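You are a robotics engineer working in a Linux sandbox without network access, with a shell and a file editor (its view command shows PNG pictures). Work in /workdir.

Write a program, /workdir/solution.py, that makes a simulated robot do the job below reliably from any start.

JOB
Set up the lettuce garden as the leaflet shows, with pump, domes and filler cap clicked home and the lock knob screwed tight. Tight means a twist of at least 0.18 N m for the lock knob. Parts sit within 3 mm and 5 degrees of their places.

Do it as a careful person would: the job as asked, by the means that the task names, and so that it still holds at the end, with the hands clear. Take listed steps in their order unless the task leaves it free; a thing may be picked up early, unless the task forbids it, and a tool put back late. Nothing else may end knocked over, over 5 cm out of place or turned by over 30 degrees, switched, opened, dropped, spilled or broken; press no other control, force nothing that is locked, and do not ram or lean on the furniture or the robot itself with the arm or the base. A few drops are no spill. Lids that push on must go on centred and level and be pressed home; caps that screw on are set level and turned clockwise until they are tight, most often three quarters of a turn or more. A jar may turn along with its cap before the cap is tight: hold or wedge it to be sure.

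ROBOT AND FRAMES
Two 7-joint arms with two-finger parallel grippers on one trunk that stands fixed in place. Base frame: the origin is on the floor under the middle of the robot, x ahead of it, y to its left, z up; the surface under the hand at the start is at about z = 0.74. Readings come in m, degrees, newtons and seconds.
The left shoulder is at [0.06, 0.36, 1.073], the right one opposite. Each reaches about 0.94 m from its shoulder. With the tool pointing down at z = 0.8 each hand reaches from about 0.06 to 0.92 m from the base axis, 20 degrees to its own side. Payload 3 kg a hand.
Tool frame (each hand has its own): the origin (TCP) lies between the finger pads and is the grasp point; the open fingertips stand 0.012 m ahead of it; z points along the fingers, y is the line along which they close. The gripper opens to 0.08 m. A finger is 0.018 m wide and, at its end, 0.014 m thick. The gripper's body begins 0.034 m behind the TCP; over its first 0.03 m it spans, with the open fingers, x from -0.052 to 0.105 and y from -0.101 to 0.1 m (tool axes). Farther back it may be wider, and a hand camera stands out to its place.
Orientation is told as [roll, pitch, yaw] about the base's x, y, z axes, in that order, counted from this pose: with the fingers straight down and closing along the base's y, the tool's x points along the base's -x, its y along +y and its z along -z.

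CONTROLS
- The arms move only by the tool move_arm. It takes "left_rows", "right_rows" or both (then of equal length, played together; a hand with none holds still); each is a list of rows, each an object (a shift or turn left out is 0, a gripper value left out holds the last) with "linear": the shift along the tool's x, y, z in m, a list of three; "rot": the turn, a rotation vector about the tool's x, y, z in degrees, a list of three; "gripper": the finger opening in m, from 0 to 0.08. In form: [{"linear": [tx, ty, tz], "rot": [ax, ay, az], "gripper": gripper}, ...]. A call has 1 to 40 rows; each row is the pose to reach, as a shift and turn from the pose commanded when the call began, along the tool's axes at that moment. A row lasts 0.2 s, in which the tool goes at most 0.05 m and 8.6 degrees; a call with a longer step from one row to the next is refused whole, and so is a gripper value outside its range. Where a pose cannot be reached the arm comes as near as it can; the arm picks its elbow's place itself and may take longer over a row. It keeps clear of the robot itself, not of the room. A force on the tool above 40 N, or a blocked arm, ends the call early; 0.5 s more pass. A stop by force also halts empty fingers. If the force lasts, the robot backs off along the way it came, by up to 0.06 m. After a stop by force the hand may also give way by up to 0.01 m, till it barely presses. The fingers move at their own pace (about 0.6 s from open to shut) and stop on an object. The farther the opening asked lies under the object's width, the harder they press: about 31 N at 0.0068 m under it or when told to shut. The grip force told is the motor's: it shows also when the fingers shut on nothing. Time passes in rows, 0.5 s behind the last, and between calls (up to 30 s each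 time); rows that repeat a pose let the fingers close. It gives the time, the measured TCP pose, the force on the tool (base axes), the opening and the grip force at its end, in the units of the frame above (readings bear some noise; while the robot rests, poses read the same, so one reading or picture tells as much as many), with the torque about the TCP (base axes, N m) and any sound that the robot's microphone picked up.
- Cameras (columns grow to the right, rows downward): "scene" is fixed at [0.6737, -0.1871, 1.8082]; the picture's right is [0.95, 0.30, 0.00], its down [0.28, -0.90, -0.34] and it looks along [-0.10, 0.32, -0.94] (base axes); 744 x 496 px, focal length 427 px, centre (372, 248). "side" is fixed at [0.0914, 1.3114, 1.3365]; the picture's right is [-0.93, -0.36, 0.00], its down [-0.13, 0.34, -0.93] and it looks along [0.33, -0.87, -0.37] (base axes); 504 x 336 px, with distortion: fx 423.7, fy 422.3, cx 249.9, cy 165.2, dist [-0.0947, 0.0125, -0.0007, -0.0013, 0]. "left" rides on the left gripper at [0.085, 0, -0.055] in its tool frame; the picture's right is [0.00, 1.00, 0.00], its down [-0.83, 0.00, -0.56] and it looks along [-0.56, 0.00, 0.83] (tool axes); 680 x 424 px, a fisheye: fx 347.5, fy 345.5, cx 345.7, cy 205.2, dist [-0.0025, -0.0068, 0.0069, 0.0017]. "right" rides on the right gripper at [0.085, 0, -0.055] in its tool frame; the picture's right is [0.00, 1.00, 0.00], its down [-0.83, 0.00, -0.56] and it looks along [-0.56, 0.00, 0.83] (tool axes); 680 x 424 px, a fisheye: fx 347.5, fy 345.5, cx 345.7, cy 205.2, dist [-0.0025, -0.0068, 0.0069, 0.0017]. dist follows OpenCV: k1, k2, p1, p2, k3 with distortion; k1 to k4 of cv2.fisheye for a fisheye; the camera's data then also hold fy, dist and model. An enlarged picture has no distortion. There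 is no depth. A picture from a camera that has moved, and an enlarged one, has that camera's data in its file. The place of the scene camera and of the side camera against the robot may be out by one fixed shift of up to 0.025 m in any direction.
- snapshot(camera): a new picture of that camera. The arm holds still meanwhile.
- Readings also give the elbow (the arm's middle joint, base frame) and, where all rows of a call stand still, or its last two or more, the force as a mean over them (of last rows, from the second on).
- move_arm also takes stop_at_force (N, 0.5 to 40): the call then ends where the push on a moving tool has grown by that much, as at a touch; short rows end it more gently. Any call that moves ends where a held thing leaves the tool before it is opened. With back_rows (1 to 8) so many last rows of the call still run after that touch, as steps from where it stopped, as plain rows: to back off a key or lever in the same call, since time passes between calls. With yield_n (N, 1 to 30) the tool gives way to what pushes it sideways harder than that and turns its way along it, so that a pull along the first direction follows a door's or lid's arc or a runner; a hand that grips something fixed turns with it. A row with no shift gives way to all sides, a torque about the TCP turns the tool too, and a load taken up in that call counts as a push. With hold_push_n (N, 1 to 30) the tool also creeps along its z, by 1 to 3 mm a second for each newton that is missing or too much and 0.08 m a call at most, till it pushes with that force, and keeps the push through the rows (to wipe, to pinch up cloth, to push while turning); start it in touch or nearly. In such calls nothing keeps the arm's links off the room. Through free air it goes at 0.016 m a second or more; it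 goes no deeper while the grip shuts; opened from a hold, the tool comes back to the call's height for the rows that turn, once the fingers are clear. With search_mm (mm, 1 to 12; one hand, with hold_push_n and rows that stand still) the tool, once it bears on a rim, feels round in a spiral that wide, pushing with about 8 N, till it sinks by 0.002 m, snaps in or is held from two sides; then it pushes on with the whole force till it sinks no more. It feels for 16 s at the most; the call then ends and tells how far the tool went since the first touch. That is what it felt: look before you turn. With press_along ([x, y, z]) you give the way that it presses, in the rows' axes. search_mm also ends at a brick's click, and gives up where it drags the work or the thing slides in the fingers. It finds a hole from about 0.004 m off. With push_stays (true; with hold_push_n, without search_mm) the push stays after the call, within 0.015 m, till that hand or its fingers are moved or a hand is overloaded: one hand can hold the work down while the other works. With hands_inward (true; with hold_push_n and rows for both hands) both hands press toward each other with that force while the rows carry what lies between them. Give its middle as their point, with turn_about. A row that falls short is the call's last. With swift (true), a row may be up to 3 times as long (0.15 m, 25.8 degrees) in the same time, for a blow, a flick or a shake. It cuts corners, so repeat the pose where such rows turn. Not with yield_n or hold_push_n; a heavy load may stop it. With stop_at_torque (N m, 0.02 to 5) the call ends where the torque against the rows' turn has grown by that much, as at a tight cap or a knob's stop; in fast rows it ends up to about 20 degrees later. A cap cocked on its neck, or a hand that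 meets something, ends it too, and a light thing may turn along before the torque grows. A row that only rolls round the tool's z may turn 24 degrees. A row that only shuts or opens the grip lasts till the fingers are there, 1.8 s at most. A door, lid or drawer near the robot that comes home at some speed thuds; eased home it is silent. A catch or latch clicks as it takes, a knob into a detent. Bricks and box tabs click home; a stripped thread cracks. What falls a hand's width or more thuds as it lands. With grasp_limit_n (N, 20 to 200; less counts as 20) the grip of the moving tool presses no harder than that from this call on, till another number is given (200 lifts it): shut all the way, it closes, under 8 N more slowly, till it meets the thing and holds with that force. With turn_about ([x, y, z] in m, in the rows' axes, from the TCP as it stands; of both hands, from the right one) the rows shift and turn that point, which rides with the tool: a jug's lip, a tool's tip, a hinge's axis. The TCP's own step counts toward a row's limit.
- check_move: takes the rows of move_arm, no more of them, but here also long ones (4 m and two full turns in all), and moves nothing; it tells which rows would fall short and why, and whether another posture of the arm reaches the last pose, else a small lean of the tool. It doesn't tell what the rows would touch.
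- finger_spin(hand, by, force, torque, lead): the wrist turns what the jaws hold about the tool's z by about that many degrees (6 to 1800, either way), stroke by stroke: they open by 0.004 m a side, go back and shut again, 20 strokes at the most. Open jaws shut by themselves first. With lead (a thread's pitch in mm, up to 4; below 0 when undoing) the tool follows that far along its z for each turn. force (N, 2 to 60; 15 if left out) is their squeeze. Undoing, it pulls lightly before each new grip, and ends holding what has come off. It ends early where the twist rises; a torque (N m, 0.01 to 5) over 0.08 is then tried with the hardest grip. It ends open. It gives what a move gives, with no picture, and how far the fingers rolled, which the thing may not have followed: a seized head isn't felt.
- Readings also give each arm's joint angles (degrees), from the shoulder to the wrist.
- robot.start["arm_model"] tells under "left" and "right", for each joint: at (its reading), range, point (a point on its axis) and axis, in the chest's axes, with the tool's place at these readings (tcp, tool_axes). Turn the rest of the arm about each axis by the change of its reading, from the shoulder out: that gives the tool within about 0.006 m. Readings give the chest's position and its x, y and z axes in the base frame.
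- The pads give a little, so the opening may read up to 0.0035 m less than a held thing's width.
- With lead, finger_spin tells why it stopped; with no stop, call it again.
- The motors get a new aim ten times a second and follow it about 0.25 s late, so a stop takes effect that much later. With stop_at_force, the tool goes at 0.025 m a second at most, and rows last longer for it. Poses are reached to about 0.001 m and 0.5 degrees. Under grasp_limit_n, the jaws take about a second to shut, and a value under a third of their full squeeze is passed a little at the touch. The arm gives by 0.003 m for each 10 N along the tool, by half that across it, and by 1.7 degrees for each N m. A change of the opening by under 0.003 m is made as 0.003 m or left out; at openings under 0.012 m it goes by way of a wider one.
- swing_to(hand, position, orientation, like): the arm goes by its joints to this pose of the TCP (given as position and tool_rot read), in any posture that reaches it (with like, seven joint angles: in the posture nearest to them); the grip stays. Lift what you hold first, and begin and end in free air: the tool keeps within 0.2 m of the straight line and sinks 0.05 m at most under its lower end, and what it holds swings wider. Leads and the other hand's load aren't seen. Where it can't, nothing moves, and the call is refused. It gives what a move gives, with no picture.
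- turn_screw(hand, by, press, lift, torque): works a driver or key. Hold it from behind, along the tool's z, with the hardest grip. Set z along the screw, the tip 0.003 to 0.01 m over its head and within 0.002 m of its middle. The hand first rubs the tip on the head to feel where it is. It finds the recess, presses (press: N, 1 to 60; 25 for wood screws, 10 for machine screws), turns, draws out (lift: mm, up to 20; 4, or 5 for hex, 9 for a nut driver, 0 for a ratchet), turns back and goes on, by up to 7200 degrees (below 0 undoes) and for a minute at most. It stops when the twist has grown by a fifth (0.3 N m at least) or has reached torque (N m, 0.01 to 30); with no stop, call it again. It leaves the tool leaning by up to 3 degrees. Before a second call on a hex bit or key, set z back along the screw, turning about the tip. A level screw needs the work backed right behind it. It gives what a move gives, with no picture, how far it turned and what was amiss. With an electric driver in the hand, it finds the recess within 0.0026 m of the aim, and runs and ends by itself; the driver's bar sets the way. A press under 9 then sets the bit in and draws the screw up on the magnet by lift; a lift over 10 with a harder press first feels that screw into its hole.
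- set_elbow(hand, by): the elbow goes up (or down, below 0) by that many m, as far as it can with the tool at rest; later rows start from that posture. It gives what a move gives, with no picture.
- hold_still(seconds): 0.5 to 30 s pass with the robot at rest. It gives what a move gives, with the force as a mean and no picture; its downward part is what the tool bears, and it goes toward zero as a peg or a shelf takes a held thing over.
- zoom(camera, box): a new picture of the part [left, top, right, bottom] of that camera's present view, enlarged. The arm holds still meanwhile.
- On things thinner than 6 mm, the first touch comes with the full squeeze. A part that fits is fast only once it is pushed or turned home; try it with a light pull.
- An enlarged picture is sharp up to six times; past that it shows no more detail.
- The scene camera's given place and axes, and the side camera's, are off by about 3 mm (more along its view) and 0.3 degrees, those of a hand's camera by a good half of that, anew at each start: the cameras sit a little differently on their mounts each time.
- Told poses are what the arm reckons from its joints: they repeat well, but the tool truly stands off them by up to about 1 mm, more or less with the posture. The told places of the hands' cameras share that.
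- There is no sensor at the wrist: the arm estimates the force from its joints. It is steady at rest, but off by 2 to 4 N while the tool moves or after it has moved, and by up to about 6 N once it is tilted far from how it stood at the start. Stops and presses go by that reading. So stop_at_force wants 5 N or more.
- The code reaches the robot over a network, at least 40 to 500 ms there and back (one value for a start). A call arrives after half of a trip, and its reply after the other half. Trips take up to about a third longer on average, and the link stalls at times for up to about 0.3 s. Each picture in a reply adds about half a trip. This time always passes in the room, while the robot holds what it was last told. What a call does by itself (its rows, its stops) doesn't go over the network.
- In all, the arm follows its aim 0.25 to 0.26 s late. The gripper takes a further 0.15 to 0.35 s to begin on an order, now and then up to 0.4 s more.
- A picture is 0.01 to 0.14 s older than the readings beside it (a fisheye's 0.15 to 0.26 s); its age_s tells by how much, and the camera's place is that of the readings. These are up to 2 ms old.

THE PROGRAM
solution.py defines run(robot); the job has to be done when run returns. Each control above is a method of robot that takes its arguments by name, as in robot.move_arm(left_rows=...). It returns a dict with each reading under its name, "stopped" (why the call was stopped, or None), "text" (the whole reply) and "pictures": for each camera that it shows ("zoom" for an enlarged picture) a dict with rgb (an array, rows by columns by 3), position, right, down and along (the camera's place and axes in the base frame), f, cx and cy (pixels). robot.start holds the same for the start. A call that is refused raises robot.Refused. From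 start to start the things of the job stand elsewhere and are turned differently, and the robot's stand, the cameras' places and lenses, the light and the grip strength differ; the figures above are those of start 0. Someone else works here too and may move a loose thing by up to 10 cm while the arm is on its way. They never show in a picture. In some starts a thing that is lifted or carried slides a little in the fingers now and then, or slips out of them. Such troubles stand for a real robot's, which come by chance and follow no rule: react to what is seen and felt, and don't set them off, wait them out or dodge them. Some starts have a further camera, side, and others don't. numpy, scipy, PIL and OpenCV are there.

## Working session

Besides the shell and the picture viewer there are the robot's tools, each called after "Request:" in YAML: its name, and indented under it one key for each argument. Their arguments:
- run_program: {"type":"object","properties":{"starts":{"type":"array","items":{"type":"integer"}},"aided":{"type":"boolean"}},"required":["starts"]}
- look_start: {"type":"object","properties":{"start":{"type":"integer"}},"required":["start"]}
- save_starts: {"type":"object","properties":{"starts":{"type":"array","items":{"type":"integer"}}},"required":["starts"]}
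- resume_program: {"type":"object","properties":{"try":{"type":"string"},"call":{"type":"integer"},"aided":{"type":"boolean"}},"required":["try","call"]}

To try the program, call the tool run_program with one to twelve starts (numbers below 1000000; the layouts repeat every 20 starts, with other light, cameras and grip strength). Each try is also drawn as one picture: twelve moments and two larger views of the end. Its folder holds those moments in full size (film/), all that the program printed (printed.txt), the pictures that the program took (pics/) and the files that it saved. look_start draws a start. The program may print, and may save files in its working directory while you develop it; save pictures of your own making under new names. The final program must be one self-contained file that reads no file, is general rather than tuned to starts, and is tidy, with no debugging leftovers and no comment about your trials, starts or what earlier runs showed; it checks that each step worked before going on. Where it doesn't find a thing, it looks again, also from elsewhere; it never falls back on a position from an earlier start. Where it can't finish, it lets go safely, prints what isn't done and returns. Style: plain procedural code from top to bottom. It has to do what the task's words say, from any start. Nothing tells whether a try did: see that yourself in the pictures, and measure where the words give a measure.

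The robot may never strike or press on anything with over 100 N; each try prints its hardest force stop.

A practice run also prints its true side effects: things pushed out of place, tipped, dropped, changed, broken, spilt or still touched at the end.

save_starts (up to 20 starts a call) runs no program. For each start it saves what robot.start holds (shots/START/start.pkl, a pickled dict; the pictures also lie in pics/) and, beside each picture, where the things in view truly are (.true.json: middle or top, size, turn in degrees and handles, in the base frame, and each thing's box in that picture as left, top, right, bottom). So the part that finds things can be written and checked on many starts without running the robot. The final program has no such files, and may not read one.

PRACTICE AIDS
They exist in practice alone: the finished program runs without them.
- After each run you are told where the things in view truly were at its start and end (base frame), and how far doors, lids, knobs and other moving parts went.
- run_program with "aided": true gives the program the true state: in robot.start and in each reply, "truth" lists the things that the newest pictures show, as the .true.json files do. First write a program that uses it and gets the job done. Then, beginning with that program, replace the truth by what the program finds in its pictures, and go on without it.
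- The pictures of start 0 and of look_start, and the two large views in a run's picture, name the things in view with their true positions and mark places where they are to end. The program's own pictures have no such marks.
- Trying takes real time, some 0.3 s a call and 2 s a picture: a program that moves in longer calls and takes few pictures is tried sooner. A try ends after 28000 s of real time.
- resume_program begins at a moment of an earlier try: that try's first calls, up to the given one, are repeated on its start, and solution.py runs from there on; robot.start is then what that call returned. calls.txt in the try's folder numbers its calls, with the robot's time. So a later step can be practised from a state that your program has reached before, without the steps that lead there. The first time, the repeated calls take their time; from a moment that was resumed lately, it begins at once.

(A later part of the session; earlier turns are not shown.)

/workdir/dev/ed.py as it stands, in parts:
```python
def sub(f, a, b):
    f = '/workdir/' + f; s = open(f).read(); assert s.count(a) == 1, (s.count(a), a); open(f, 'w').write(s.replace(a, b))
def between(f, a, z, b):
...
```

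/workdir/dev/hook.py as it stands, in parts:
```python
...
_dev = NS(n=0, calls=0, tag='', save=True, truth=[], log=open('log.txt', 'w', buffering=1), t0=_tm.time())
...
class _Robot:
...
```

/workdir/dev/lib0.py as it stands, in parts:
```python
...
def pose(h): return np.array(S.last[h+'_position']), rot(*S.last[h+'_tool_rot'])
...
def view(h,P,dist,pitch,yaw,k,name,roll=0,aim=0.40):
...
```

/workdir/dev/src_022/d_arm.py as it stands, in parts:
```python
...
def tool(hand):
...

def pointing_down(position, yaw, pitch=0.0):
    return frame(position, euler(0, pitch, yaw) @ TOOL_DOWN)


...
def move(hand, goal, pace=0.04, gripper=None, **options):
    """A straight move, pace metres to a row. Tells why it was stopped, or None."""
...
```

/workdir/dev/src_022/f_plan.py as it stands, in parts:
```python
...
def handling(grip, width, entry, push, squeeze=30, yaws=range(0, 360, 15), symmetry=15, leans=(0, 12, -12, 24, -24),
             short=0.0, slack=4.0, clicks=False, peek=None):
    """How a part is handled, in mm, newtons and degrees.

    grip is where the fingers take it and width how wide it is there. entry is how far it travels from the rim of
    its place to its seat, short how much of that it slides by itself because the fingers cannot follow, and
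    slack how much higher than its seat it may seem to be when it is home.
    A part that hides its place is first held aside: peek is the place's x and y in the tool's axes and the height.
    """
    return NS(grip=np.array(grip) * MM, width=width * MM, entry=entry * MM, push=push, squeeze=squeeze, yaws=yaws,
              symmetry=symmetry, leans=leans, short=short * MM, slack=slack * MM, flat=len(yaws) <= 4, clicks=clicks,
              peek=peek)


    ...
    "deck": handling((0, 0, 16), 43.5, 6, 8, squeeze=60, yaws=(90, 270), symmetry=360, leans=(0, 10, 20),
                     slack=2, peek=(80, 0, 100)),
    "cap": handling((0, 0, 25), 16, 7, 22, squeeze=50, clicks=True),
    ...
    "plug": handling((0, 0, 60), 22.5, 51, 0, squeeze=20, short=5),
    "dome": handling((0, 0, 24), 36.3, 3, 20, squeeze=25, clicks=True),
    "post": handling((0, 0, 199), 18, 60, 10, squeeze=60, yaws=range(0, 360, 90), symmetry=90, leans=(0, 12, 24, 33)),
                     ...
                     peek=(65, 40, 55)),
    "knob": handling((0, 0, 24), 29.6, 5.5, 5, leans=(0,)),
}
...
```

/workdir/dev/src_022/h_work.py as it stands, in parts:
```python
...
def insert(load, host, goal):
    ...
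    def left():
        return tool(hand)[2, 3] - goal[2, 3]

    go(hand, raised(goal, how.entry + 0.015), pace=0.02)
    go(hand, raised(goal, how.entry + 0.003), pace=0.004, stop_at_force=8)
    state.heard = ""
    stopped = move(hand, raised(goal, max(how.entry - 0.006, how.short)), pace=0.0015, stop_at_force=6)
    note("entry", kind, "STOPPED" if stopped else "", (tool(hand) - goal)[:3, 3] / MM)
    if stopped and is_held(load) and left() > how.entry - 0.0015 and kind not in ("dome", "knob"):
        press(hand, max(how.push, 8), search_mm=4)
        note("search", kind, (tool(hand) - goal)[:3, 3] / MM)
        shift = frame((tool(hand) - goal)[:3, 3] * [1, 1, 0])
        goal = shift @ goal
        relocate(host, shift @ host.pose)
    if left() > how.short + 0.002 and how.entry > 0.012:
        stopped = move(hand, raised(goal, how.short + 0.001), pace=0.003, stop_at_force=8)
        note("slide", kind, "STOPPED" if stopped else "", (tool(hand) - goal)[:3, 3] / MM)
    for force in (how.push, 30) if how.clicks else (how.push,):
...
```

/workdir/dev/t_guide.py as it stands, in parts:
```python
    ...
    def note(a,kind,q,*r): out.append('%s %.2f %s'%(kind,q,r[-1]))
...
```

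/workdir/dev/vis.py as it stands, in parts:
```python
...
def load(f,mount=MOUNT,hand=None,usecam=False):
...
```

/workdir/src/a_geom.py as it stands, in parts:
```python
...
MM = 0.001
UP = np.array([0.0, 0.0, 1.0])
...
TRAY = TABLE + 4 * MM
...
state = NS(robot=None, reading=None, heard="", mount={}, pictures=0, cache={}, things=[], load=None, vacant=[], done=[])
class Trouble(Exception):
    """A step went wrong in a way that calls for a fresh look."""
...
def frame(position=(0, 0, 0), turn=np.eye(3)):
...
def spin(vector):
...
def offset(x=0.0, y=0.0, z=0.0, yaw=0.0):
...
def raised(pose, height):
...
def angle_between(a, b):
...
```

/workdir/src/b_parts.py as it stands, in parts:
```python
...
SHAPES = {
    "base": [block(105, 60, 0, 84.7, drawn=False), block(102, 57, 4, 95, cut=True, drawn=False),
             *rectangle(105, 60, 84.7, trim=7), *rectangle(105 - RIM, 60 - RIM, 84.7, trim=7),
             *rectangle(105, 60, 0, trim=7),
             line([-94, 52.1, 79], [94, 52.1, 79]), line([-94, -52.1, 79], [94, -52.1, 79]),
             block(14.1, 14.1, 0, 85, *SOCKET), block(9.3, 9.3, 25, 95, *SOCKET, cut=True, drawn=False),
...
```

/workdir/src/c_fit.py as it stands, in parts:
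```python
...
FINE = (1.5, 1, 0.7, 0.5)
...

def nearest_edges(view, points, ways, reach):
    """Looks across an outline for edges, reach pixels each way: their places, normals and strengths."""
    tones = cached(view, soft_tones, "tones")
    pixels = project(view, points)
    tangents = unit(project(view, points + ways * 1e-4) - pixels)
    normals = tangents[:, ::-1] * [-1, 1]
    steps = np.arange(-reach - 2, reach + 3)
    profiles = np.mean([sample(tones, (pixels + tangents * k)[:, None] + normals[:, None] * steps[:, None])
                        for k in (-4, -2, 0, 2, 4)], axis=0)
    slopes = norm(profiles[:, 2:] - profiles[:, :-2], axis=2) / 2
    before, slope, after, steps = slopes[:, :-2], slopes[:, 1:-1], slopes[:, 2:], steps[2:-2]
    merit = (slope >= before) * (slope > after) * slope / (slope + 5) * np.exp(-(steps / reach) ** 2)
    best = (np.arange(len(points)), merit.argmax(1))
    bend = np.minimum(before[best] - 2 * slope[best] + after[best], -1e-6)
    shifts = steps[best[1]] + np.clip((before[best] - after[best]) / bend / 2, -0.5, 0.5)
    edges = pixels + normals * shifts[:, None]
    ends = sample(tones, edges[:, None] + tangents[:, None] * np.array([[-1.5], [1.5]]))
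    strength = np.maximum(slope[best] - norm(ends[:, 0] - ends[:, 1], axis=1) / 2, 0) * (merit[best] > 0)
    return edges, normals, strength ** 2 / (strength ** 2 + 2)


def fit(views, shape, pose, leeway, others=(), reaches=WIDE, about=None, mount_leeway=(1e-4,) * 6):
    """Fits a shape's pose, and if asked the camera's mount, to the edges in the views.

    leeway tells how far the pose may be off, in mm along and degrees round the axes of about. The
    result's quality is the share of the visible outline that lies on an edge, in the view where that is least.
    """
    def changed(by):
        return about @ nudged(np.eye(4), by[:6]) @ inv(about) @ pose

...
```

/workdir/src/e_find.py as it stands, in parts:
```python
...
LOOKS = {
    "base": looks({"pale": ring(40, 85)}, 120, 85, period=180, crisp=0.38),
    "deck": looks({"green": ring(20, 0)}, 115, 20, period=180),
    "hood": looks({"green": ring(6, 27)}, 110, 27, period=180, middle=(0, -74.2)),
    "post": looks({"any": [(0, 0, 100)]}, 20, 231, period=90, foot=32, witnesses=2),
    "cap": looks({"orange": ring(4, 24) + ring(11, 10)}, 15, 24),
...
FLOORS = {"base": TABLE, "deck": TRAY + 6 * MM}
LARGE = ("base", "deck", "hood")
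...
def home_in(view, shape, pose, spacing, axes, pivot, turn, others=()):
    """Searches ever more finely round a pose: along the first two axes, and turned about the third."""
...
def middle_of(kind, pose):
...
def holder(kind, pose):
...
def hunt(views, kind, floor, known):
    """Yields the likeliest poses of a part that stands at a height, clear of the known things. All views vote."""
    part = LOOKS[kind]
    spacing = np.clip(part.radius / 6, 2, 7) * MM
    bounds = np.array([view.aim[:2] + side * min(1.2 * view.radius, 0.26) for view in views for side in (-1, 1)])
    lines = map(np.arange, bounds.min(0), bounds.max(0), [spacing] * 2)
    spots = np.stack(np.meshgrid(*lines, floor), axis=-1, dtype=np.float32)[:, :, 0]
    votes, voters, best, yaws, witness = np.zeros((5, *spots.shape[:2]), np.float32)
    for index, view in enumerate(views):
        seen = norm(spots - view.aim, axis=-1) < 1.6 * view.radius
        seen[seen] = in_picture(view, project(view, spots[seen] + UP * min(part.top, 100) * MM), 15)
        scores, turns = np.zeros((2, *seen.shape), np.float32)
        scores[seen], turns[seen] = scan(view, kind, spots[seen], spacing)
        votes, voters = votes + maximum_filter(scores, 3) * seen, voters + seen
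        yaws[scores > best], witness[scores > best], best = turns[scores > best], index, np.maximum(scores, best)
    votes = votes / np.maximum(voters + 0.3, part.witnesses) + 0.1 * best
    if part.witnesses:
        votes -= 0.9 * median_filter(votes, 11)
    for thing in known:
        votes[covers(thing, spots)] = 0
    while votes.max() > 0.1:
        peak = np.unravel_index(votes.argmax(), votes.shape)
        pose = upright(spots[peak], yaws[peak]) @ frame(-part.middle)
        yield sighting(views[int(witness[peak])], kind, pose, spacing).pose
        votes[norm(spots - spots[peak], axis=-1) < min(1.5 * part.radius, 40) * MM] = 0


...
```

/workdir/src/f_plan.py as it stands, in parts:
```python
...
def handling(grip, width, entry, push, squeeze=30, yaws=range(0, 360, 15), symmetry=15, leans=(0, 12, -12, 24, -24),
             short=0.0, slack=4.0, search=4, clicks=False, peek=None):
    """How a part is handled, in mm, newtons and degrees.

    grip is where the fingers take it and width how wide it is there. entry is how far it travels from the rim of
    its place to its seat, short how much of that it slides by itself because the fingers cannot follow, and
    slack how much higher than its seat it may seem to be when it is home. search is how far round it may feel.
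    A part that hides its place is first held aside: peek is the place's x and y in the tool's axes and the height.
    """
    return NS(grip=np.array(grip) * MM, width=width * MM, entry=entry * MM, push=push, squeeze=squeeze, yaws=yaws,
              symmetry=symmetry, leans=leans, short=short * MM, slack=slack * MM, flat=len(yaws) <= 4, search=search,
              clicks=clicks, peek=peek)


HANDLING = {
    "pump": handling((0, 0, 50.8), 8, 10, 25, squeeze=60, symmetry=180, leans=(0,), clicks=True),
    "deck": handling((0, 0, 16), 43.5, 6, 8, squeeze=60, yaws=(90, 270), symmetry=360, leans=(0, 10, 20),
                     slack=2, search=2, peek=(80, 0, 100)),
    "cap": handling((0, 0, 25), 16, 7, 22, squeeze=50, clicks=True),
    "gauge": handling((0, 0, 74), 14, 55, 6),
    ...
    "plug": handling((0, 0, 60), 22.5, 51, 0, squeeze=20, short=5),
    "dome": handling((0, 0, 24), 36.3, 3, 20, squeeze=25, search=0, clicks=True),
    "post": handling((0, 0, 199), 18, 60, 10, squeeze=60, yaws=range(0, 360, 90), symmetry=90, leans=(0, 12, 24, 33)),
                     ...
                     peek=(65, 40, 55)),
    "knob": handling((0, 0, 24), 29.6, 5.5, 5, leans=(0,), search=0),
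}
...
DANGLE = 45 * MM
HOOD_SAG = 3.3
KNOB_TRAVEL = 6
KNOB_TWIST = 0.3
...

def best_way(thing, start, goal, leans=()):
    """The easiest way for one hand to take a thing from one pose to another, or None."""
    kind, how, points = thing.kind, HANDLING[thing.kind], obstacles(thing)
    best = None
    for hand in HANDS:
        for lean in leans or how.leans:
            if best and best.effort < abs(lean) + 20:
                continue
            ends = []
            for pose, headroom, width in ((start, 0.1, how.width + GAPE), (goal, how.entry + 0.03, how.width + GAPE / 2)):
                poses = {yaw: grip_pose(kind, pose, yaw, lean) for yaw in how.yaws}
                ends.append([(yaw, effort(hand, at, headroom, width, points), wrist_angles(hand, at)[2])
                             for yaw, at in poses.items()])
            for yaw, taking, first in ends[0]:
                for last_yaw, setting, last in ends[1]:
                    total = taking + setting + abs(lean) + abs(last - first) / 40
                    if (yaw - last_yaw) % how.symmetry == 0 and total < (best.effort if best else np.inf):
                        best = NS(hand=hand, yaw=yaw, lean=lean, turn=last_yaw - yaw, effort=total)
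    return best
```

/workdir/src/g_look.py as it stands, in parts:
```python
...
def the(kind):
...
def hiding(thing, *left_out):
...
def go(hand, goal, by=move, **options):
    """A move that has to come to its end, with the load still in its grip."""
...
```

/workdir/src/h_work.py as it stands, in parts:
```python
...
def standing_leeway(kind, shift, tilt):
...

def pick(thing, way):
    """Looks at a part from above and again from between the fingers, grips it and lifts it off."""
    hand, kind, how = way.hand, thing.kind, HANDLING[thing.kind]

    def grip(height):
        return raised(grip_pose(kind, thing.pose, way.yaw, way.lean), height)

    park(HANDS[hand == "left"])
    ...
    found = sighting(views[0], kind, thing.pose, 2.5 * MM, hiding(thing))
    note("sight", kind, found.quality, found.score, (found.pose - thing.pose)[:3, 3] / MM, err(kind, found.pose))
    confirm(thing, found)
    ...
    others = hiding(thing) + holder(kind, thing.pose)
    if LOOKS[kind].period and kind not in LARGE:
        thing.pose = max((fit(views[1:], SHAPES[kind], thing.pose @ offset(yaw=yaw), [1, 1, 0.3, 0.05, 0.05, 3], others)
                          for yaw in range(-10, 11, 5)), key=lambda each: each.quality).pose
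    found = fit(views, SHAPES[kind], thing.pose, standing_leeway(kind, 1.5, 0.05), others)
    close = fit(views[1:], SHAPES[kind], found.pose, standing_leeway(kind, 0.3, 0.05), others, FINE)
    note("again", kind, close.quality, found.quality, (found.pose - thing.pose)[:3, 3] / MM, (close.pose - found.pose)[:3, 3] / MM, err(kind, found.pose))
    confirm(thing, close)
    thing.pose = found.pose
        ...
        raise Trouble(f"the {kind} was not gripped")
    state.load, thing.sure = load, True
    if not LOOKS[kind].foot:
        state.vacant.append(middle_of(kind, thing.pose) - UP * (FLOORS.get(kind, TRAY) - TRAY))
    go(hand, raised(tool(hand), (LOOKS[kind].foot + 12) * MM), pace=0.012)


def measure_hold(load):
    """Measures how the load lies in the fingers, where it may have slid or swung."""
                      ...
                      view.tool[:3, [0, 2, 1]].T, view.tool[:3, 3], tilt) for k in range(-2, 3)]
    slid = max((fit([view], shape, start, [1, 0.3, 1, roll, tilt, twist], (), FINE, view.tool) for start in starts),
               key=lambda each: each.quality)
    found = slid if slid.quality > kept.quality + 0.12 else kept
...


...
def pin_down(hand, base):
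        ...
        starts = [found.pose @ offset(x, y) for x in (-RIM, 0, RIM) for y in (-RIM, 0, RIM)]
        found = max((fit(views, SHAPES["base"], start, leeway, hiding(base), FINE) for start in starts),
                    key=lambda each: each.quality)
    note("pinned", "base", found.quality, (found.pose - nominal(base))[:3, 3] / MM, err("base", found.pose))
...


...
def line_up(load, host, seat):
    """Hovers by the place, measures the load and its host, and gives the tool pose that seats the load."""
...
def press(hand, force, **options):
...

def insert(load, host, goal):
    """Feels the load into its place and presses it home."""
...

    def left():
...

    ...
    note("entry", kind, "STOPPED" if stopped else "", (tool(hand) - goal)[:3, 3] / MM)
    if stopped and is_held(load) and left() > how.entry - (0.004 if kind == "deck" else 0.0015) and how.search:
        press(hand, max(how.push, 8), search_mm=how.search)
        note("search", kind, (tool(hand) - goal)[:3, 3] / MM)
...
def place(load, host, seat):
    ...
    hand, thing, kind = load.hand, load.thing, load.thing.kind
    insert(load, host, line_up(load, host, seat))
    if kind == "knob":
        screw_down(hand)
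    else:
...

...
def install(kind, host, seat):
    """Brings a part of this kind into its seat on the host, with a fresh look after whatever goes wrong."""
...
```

```bash
cd /workdir && cat > /tmp/e.py <<'E'
exec(open('/workdir/dev/ed.py').read())
G,H,P='src/g_look.py','src/h_work.py','src/f_plan.py'
between(H,'    if LOOKS[kind].period and kind not in LARGE:','    found = fit(views, SHAPES[kind], thing.pose, standing_leeway(kind, 1.5','')
sub(H,'def pick(thing, way):','''def square_up(view, pose, others):
    """The post looks much the same at neighbouring yaws, so each of them is fitted in turn."""
    starts = [home_in(view, SHAPES["post"], pose @ offset(yaw=yaw), 1.2 * MM, np.eye(3), pose[:3, 3], 0, others)
              for yaw in range(-21, 22, 3)]
    return best(fit([view], SHAPES["post"], start, [1, 1, 1, 0.05, 0.05, 0.7], others, FINE) for start in starts)


def pick(thing, way):''')
sub(H,'''    note("sight", kind,''','''    if kind == "post":
        found = square_up(views[0], found.pose, hiding(thing) + holder(kind, found.pose))
    note("sight", kind,''')
sub(H,'found.quality, found.score, (found.pose - thing.pose)','found.quality, (found.pose - thing.pose)')
sub(H,'''    state.load, thing.sure = load, True
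    if not LOOKS[kind].foot:
        state.vacant.append(middle_of(kind, thing.pose) - UP * (FLOORS.get(kind, TRAY) - TRAY))
    go(hand, raised(tool(hand), (LOOKS[kind].foot + 12) * MM), pace=0.012)
''','''    state.load, thing.sure, unladen = load, True, borne(hand)
    if not LOOKS[kind].foot:
        state.vacant.append(middle_of(kind, thing.pose) - UP * (FLOORS.get(kind, TRAY) - TRAY))
    go(hand, raised(tool(hand), (LOOKS[kind].foot + 12) * MM), pace=0.012)
    if kind == "post" and borne(hand) > unladen + 5:
        go(hand, grip(0), pace=0.004)
        state.load, thing.sure = None, False
        raise Trouble("the post stuck in its holder")
''')
sub('src/d_arm.py','def pointing_down(','''def borne(hand):
    """The downward force on the tool."""
    return -state.reading[hand + "_wrist_force"][2]


def pointing_down(''')
sub('src/c_fit.py','def fit(views,','''def best(fits):
    return max(fits, key=lambda each: each.quality)


def fit(views,''')
sub(H,'''    slid = max((fit([view], shape, start, [1, 0.3, 1, roll, tilt, twist], (), FINE, view.tool) for start in starts),
               key=lambda each: each.quality)''','''    slid = best(fit([view], shape, start, [1, 0.3, 1, roll, tilt, twist], (), FINE, view.tool) for start in starts)''')
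sub(H,'''        found = max((fit(views, SHAPES["base"], start, leeway, hiding(base), FINE) for start in starts),
                    key=lambda each: each.quality)''','''        found = best(fit(views, SHAPES["base"], start, leeway, hiding(base), FINE) for start in starts)''')
sub(H,'def insert(load, host, goal):','''def tip_in(load, goal):
    """Lowers the deck into the tank by one corner, slides that corner against the walls and lays the deck level."""
    hand, corner = load.hand, frame(SHAPES["deck"][0].high * MM) @ offset(z=-6)

    def tipped(shift, height, share=1):
        lean = frame(turn=spin(share * DECK_TIP))
        return goal @ load.hold @ corner @ offset(shift, shift, height) @ lean @ inv(load.hold @ corner)

    go(hand, tipped(-2, 20), pace=0.02)
    go(hand, tipped(-2, 9), pace=0.004, stop_at_force=8)
    stopped = move(hand, tipped(-2, 1.5), pace=0.0015, stop_at_force=6)
    note("tipped", stopped, (tool(hand) - tipped(-2, 1.5))[:3, 3] / MM)
    if tool(hand)[2, 3] > tipped(-2, 4)[2, 3]:
        raise Trouble("the deck caught on the rim")
    go(hand, tipped(1.8, 1.5), pace=0.001)
    stopped = move(hand, tipped(1.3, 0.5, 0), pace=0.001, stop_at_force=8)
    note("levelled", stopped, (tool(hand) - tipped(1.3, 0.5, 0))[:3, 3] / MM)
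    press(hand, HANDLING["deck"].push)
    measure_hold(load)
    lying = tool(hand) @ load.hold
    note("lying", (lying - goal @ load.hold)[:3, 3] / MM, angle_between(lying[:3, 2], UP))
    if angle_between(lying[:3, 2], UP) > 1.5 or abs((lying - goal @ load.hold)[2, 3]) > 2.5 * MM:
        raise Trouble("the deck did not come to rest on its seat")


def insert(load, host, goal):''')
sub(H,'left() > how.entry - (0.004 if kind == "deck" else 0.0015) and how.search:\n        press(hand, max(how.push, 8), search_mm=how.search)',
 'left() > how.entry - 0.0015 and kind not in ("dome", "knob"):\n        press(hand, max(how.push, 8), search_mm=4)')
sub(H,'''    insert(load, host, line_up(load, host, seat))
''','''    goal = line_up(load, host, seat)
    if kind == "deck":
        tip_in(load, goal)
    else:
        insert(load, host, goal)
''')
sub(P,'slack=4.0, search=4, clicks','slack=4.0, clicks')
sub(P,' search is how far round it may feel.','')
sub(P,'''search=search,
              clicks=clicks, peek=peek)''','''clicks=clicks,
              peek=peek)''')
sub(P,'slack=2, search=2, peek','slack=2, peek')
sub(P,'squeeze=25, search=0, clicks=True','squeeze=25, clicks=True')
sub(P,'leans=(0,), search=0)','leans=(0,))')
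sub(P,'HOOD_SAG = 3.3\n','DECK_TIP = np.array([-4.5, 2.5, 0])\nHOOD_SAG = 3.3\n')
s=open('/workdir/'+P).read()
a=s.index('def best_way')
s=s[:a]+s[a:].replace('best = None','easiest = None').replace('if best and best.effort','if easiest and easiest.effort').replace('(best.effort if best else','(easiest.effort if easiest else').replace('best = NS','easiest = NS').replace('return best','return easiest')
open('/workdir/'+P,'w').write(s)
s=open('/workdir/src/e_find.py').read()
s=s.replace('votes, voters, best, yaws','votes, voters, top, yaws').replace('yaws[scores > best], witness[scores > best], best = turns[scores > best], index, np.maximum(scores, best)','yaws[scores > top], witness[scores > top], top = turns[scores > top], index, np.maximum(scores, top)').replace('+ 0.1 * best','+ 0.1 * top')
open('/workdir/src/e_find.py','w').write(s)
s=open('/workdir/src/c_fit.py').read()
a=s.index('def nearest_edges'); b=s.index('def best(')
s=s[:a]+s[a:b].replace('best','peak')+s[b:]
open('/workdir/src/c_fit.py','w').write(s)
E
python /tmp/e.py; grep -n '\bbest\b' src/*.py | cut -c1-140
cat > dev/m_deck.py <<'E'
def assemble():
    base = the("base")
    deck = install("deck", base, offset(z=85))
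    spot = [p for p in state.vacant][-1]
    note("DONE")
_run = run
def run(robot):
    _pk.dump({k: v for k, v in robot.start.items() if k != 'pictures'}, open('start.pkl', 'wb'))
    try:
        _run(_Robot(robot))
    except Exception:
        note(_tb.format_exc()); print(_tb.format_exc()[-400:])
    note('real', _tm.time() - _dev.t0, 'calls', _dev.calls)
E
dev/mk.sh dev/m_deck.py
```

```text
src/c_fit.py:118:def best(fits):
src/g_look.py:26:    """The part by which the garden is best found."""
src/h_work.py:17:    return best(fit([view], SHAPES["post"], start, [1, 1, 1, 0.05, 0.05, 0.7], others, FINE) for start in starts)
src/h_work.py:73:    slid = best(fit([view], shape, start, [1, 0.3, 1, roll, tilt, twist], (), FINE, view.tool) for start in starts)
src/h_work.py:96:        found = best(fit(views, SHAPES["base"], start, leeway, hiding(base), FINE) for start in starts)
src/h_work.py:238:    """The best fit to a part in or above its place, and whether it stands proud of its seat."""
1533 solution.py
```

```bash
cd /workdir; ls; ls src dev; wc -l src/*.py solution.py; cat dev/m_deck.py; cat dev/m_run.py; cat dev/hook.py
```

```text
__pycache__
dev
pics
runs
shots
solution.py
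src
start0
dev:
cal1.py
cal2.py
cal3.pkl
cal3.py
cal4.py
cal5.py
dv.py
ed.py
g_work_old.py
holdstat.py
hook.py
lib0.py
m_aided.py
m_deck.py
m_run.py
m_survey.py
m_torque.py
mk.sh
mont.py
rep.py
src_013
src_019
src_020
src_022
t_all.sh
t_cham.py
t_guide.py
t_ho.py
t_hold.py
t_host.py
t_hunt.py
t_insp.py
t_pin.py
t_plan.py
t_post.py
t_post2.py
t_post3.py
t_stock.py
t_stock2.py
trace.py
vis.py

src:
a_geom.py
b_parts.py
c_fit.py
d_arm.py
e_find.py
f_plan.py
g_look.py
h_work.py
    90 src/a_geom.py
   155 src/b_parts.py
   164 src/c_fit.py
   168 src/d_arm.py
   213 src/e_find.py
   100 src/f_plan.py
   154 src/g_look.py
   436 src/h_work.py
  1533 solution.py
  3013 total
def assemble():
    base = the("base")
    deck = install("deck", base, offset(z=85))
    spot = [p for p in state.vacant][-1]
    note("DONE")
_run = run
def run(robot):
    _pk.dump({k: v for k, v in robot.start.items() if k != 'pictures'}, open('start.pkl', 'wb'))
    try:
        _run(_Robot(robot))
    except Exception:
        note(_tb.format_exc()); print(_tb.format_exc()[-400:])
    note('real', _tm.time() - _dev.t0, 'calls', _dev.calls)

_run = run
def run(robot):
    _pk.dump({k: v for k, v in robot.start.items() if k != 'pictures'}, open('start.pkl', 'wb'))
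    try:
        _run(_Robot(robot))
    except Exception:
        note(_tb.format_exc()); print(_tb.format_exc()[-400:])
    note('real', _tm.time() - _dev.t0, 'calls', _dev.calls)

import pickle as _pk, time as _tm, traceback as _tb
np.set_printoptions(precision=2, suppress=True, linewidth=200)
_look, _command = look, command
_dev = NS(n=0, calls=0, tag='', save=True, truth=[], log=open('log.txt', 'w', buffering=1), t0=_tm.time())
def _fmt(x):
    if isinstance(x, (float, np.floating)): return '%.3g' % x
    if isinstance(x, NS): return ' '.join(f'{k}={_fmt(v)}' for k, v in vars(x).items() if not isinstance(v, (np.ndarray, NS, list)))
    if isinstance(x, np.ndarray) and abs(x).max() < 1.3 and x.size == 3 and x[2] > .7 and x[0] > .3: return str(x.round(4).tolist())
    return str(x).replace('\n', ' / ')
def note(*a):
    _dev.log.write(f'#{_dev.calls} v{_dev.n} c{_tm.process_time():.0f} ' + ' '.join(map(_fmt, a)) + '\n')
def _true(t):
    n = t['name'].split()[-1]; c = np.array(t['centre']); T = upright([c[0], c[1], t['foot_top_z'][0]], t['yaw'])
    return n, T @ {'base': offset(0, -14.1), 'deck': offset(0, 0, 6), 'hood': offset(0, 51.2)}.get(n, np.eye(4))
def err(kind, pose):
    c = [(p, t) for t in _dev.truth for n, p in [_true(t)] if n == kind]
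    if not c: return 'err -'
    p, t = min(c, key=lambda x: norm((x[0] - pose)[:3, 3]))
    return 'err %s yaw %.0f tilt %s' % (((pose - p)[:3, 3] / MM).round(1), (heading(pose[:, 0]) - t['yaw'] + 45) % 90 - 45 if LOOKS[kind].period else 0, t['tilt']) if norm((pose - p)[:3, 3]) < .04 else 'err -'
def look(hand, point, radius):
    v = _look(hand, point, radius); _dev.n += 1; v.name = f'v{_dev.n:03d}_{[f.name for f in _tb.extract_stack(limit=3) if not f.name.startswith("look")][-1]}'
    if _dev.save:
        cv2.imwrite(v.name + '.jpg', v.rgb[..., ::-1], [cv2.IMWRITE_JPEG_QUALITY, 95, cv2.IMWRITE_JPEG_SAMPLING_FACTOR, cv2.IMWRITE_JPEG_SAMPLING_FACTOR_444])
        _pk.dump({**{k: x for k, x in vars(v).items() if k != 'rgb'}, 'hand': hand, 'things': state.things, 'load': state.load, 'mounts': state.mount, 'truth': _dev.truth, 'calls': _dev.calls}, open(v.name + '.pkl', 'wb'))
    return v
class _Robot:
    def __init__(s, r): s.r, s.start, s.Refused = r, r.start, r.Refused
    def __getattr__(s, name):
        def call(**kw):
            _dev.calls += 1
            r = getattr(s.r, name)(**kw)
            if r.get('truth') and name == 'zoom': _dev.truth = r['truth']
            if name != 'zoom':
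                h = kw.get('hand') or next((x for x in HANDS if x + '_rows' in kw), None)
                o = {k: (len(v) if k.endswith('rows') else v) for k, v in kw.items() if k != 'press_along'}
                rest = ' / '.join(l for l in r['text'].split('\n') if not l.startswith(('left_', 'right_', 'chest', 'time_s')) and 'joints allow' not in l)
                if h: _dev.log.write(f"   .{_dev.calls} t={r['time_s']} {name} {o} p={r[h+'_position']} r={r[h+'_tool_rot']} F={r[h+'_wrist_force']} M={r[h+'_moment']} w={r[h+'_grip_width']} g={r[h+'_grip_force']} E={r[h+'_elbow']} J={[round(a) for a in r[h+'_joint angles']]} STOP={r['stopped']} | {rest}\n")
            return r
        return call
```

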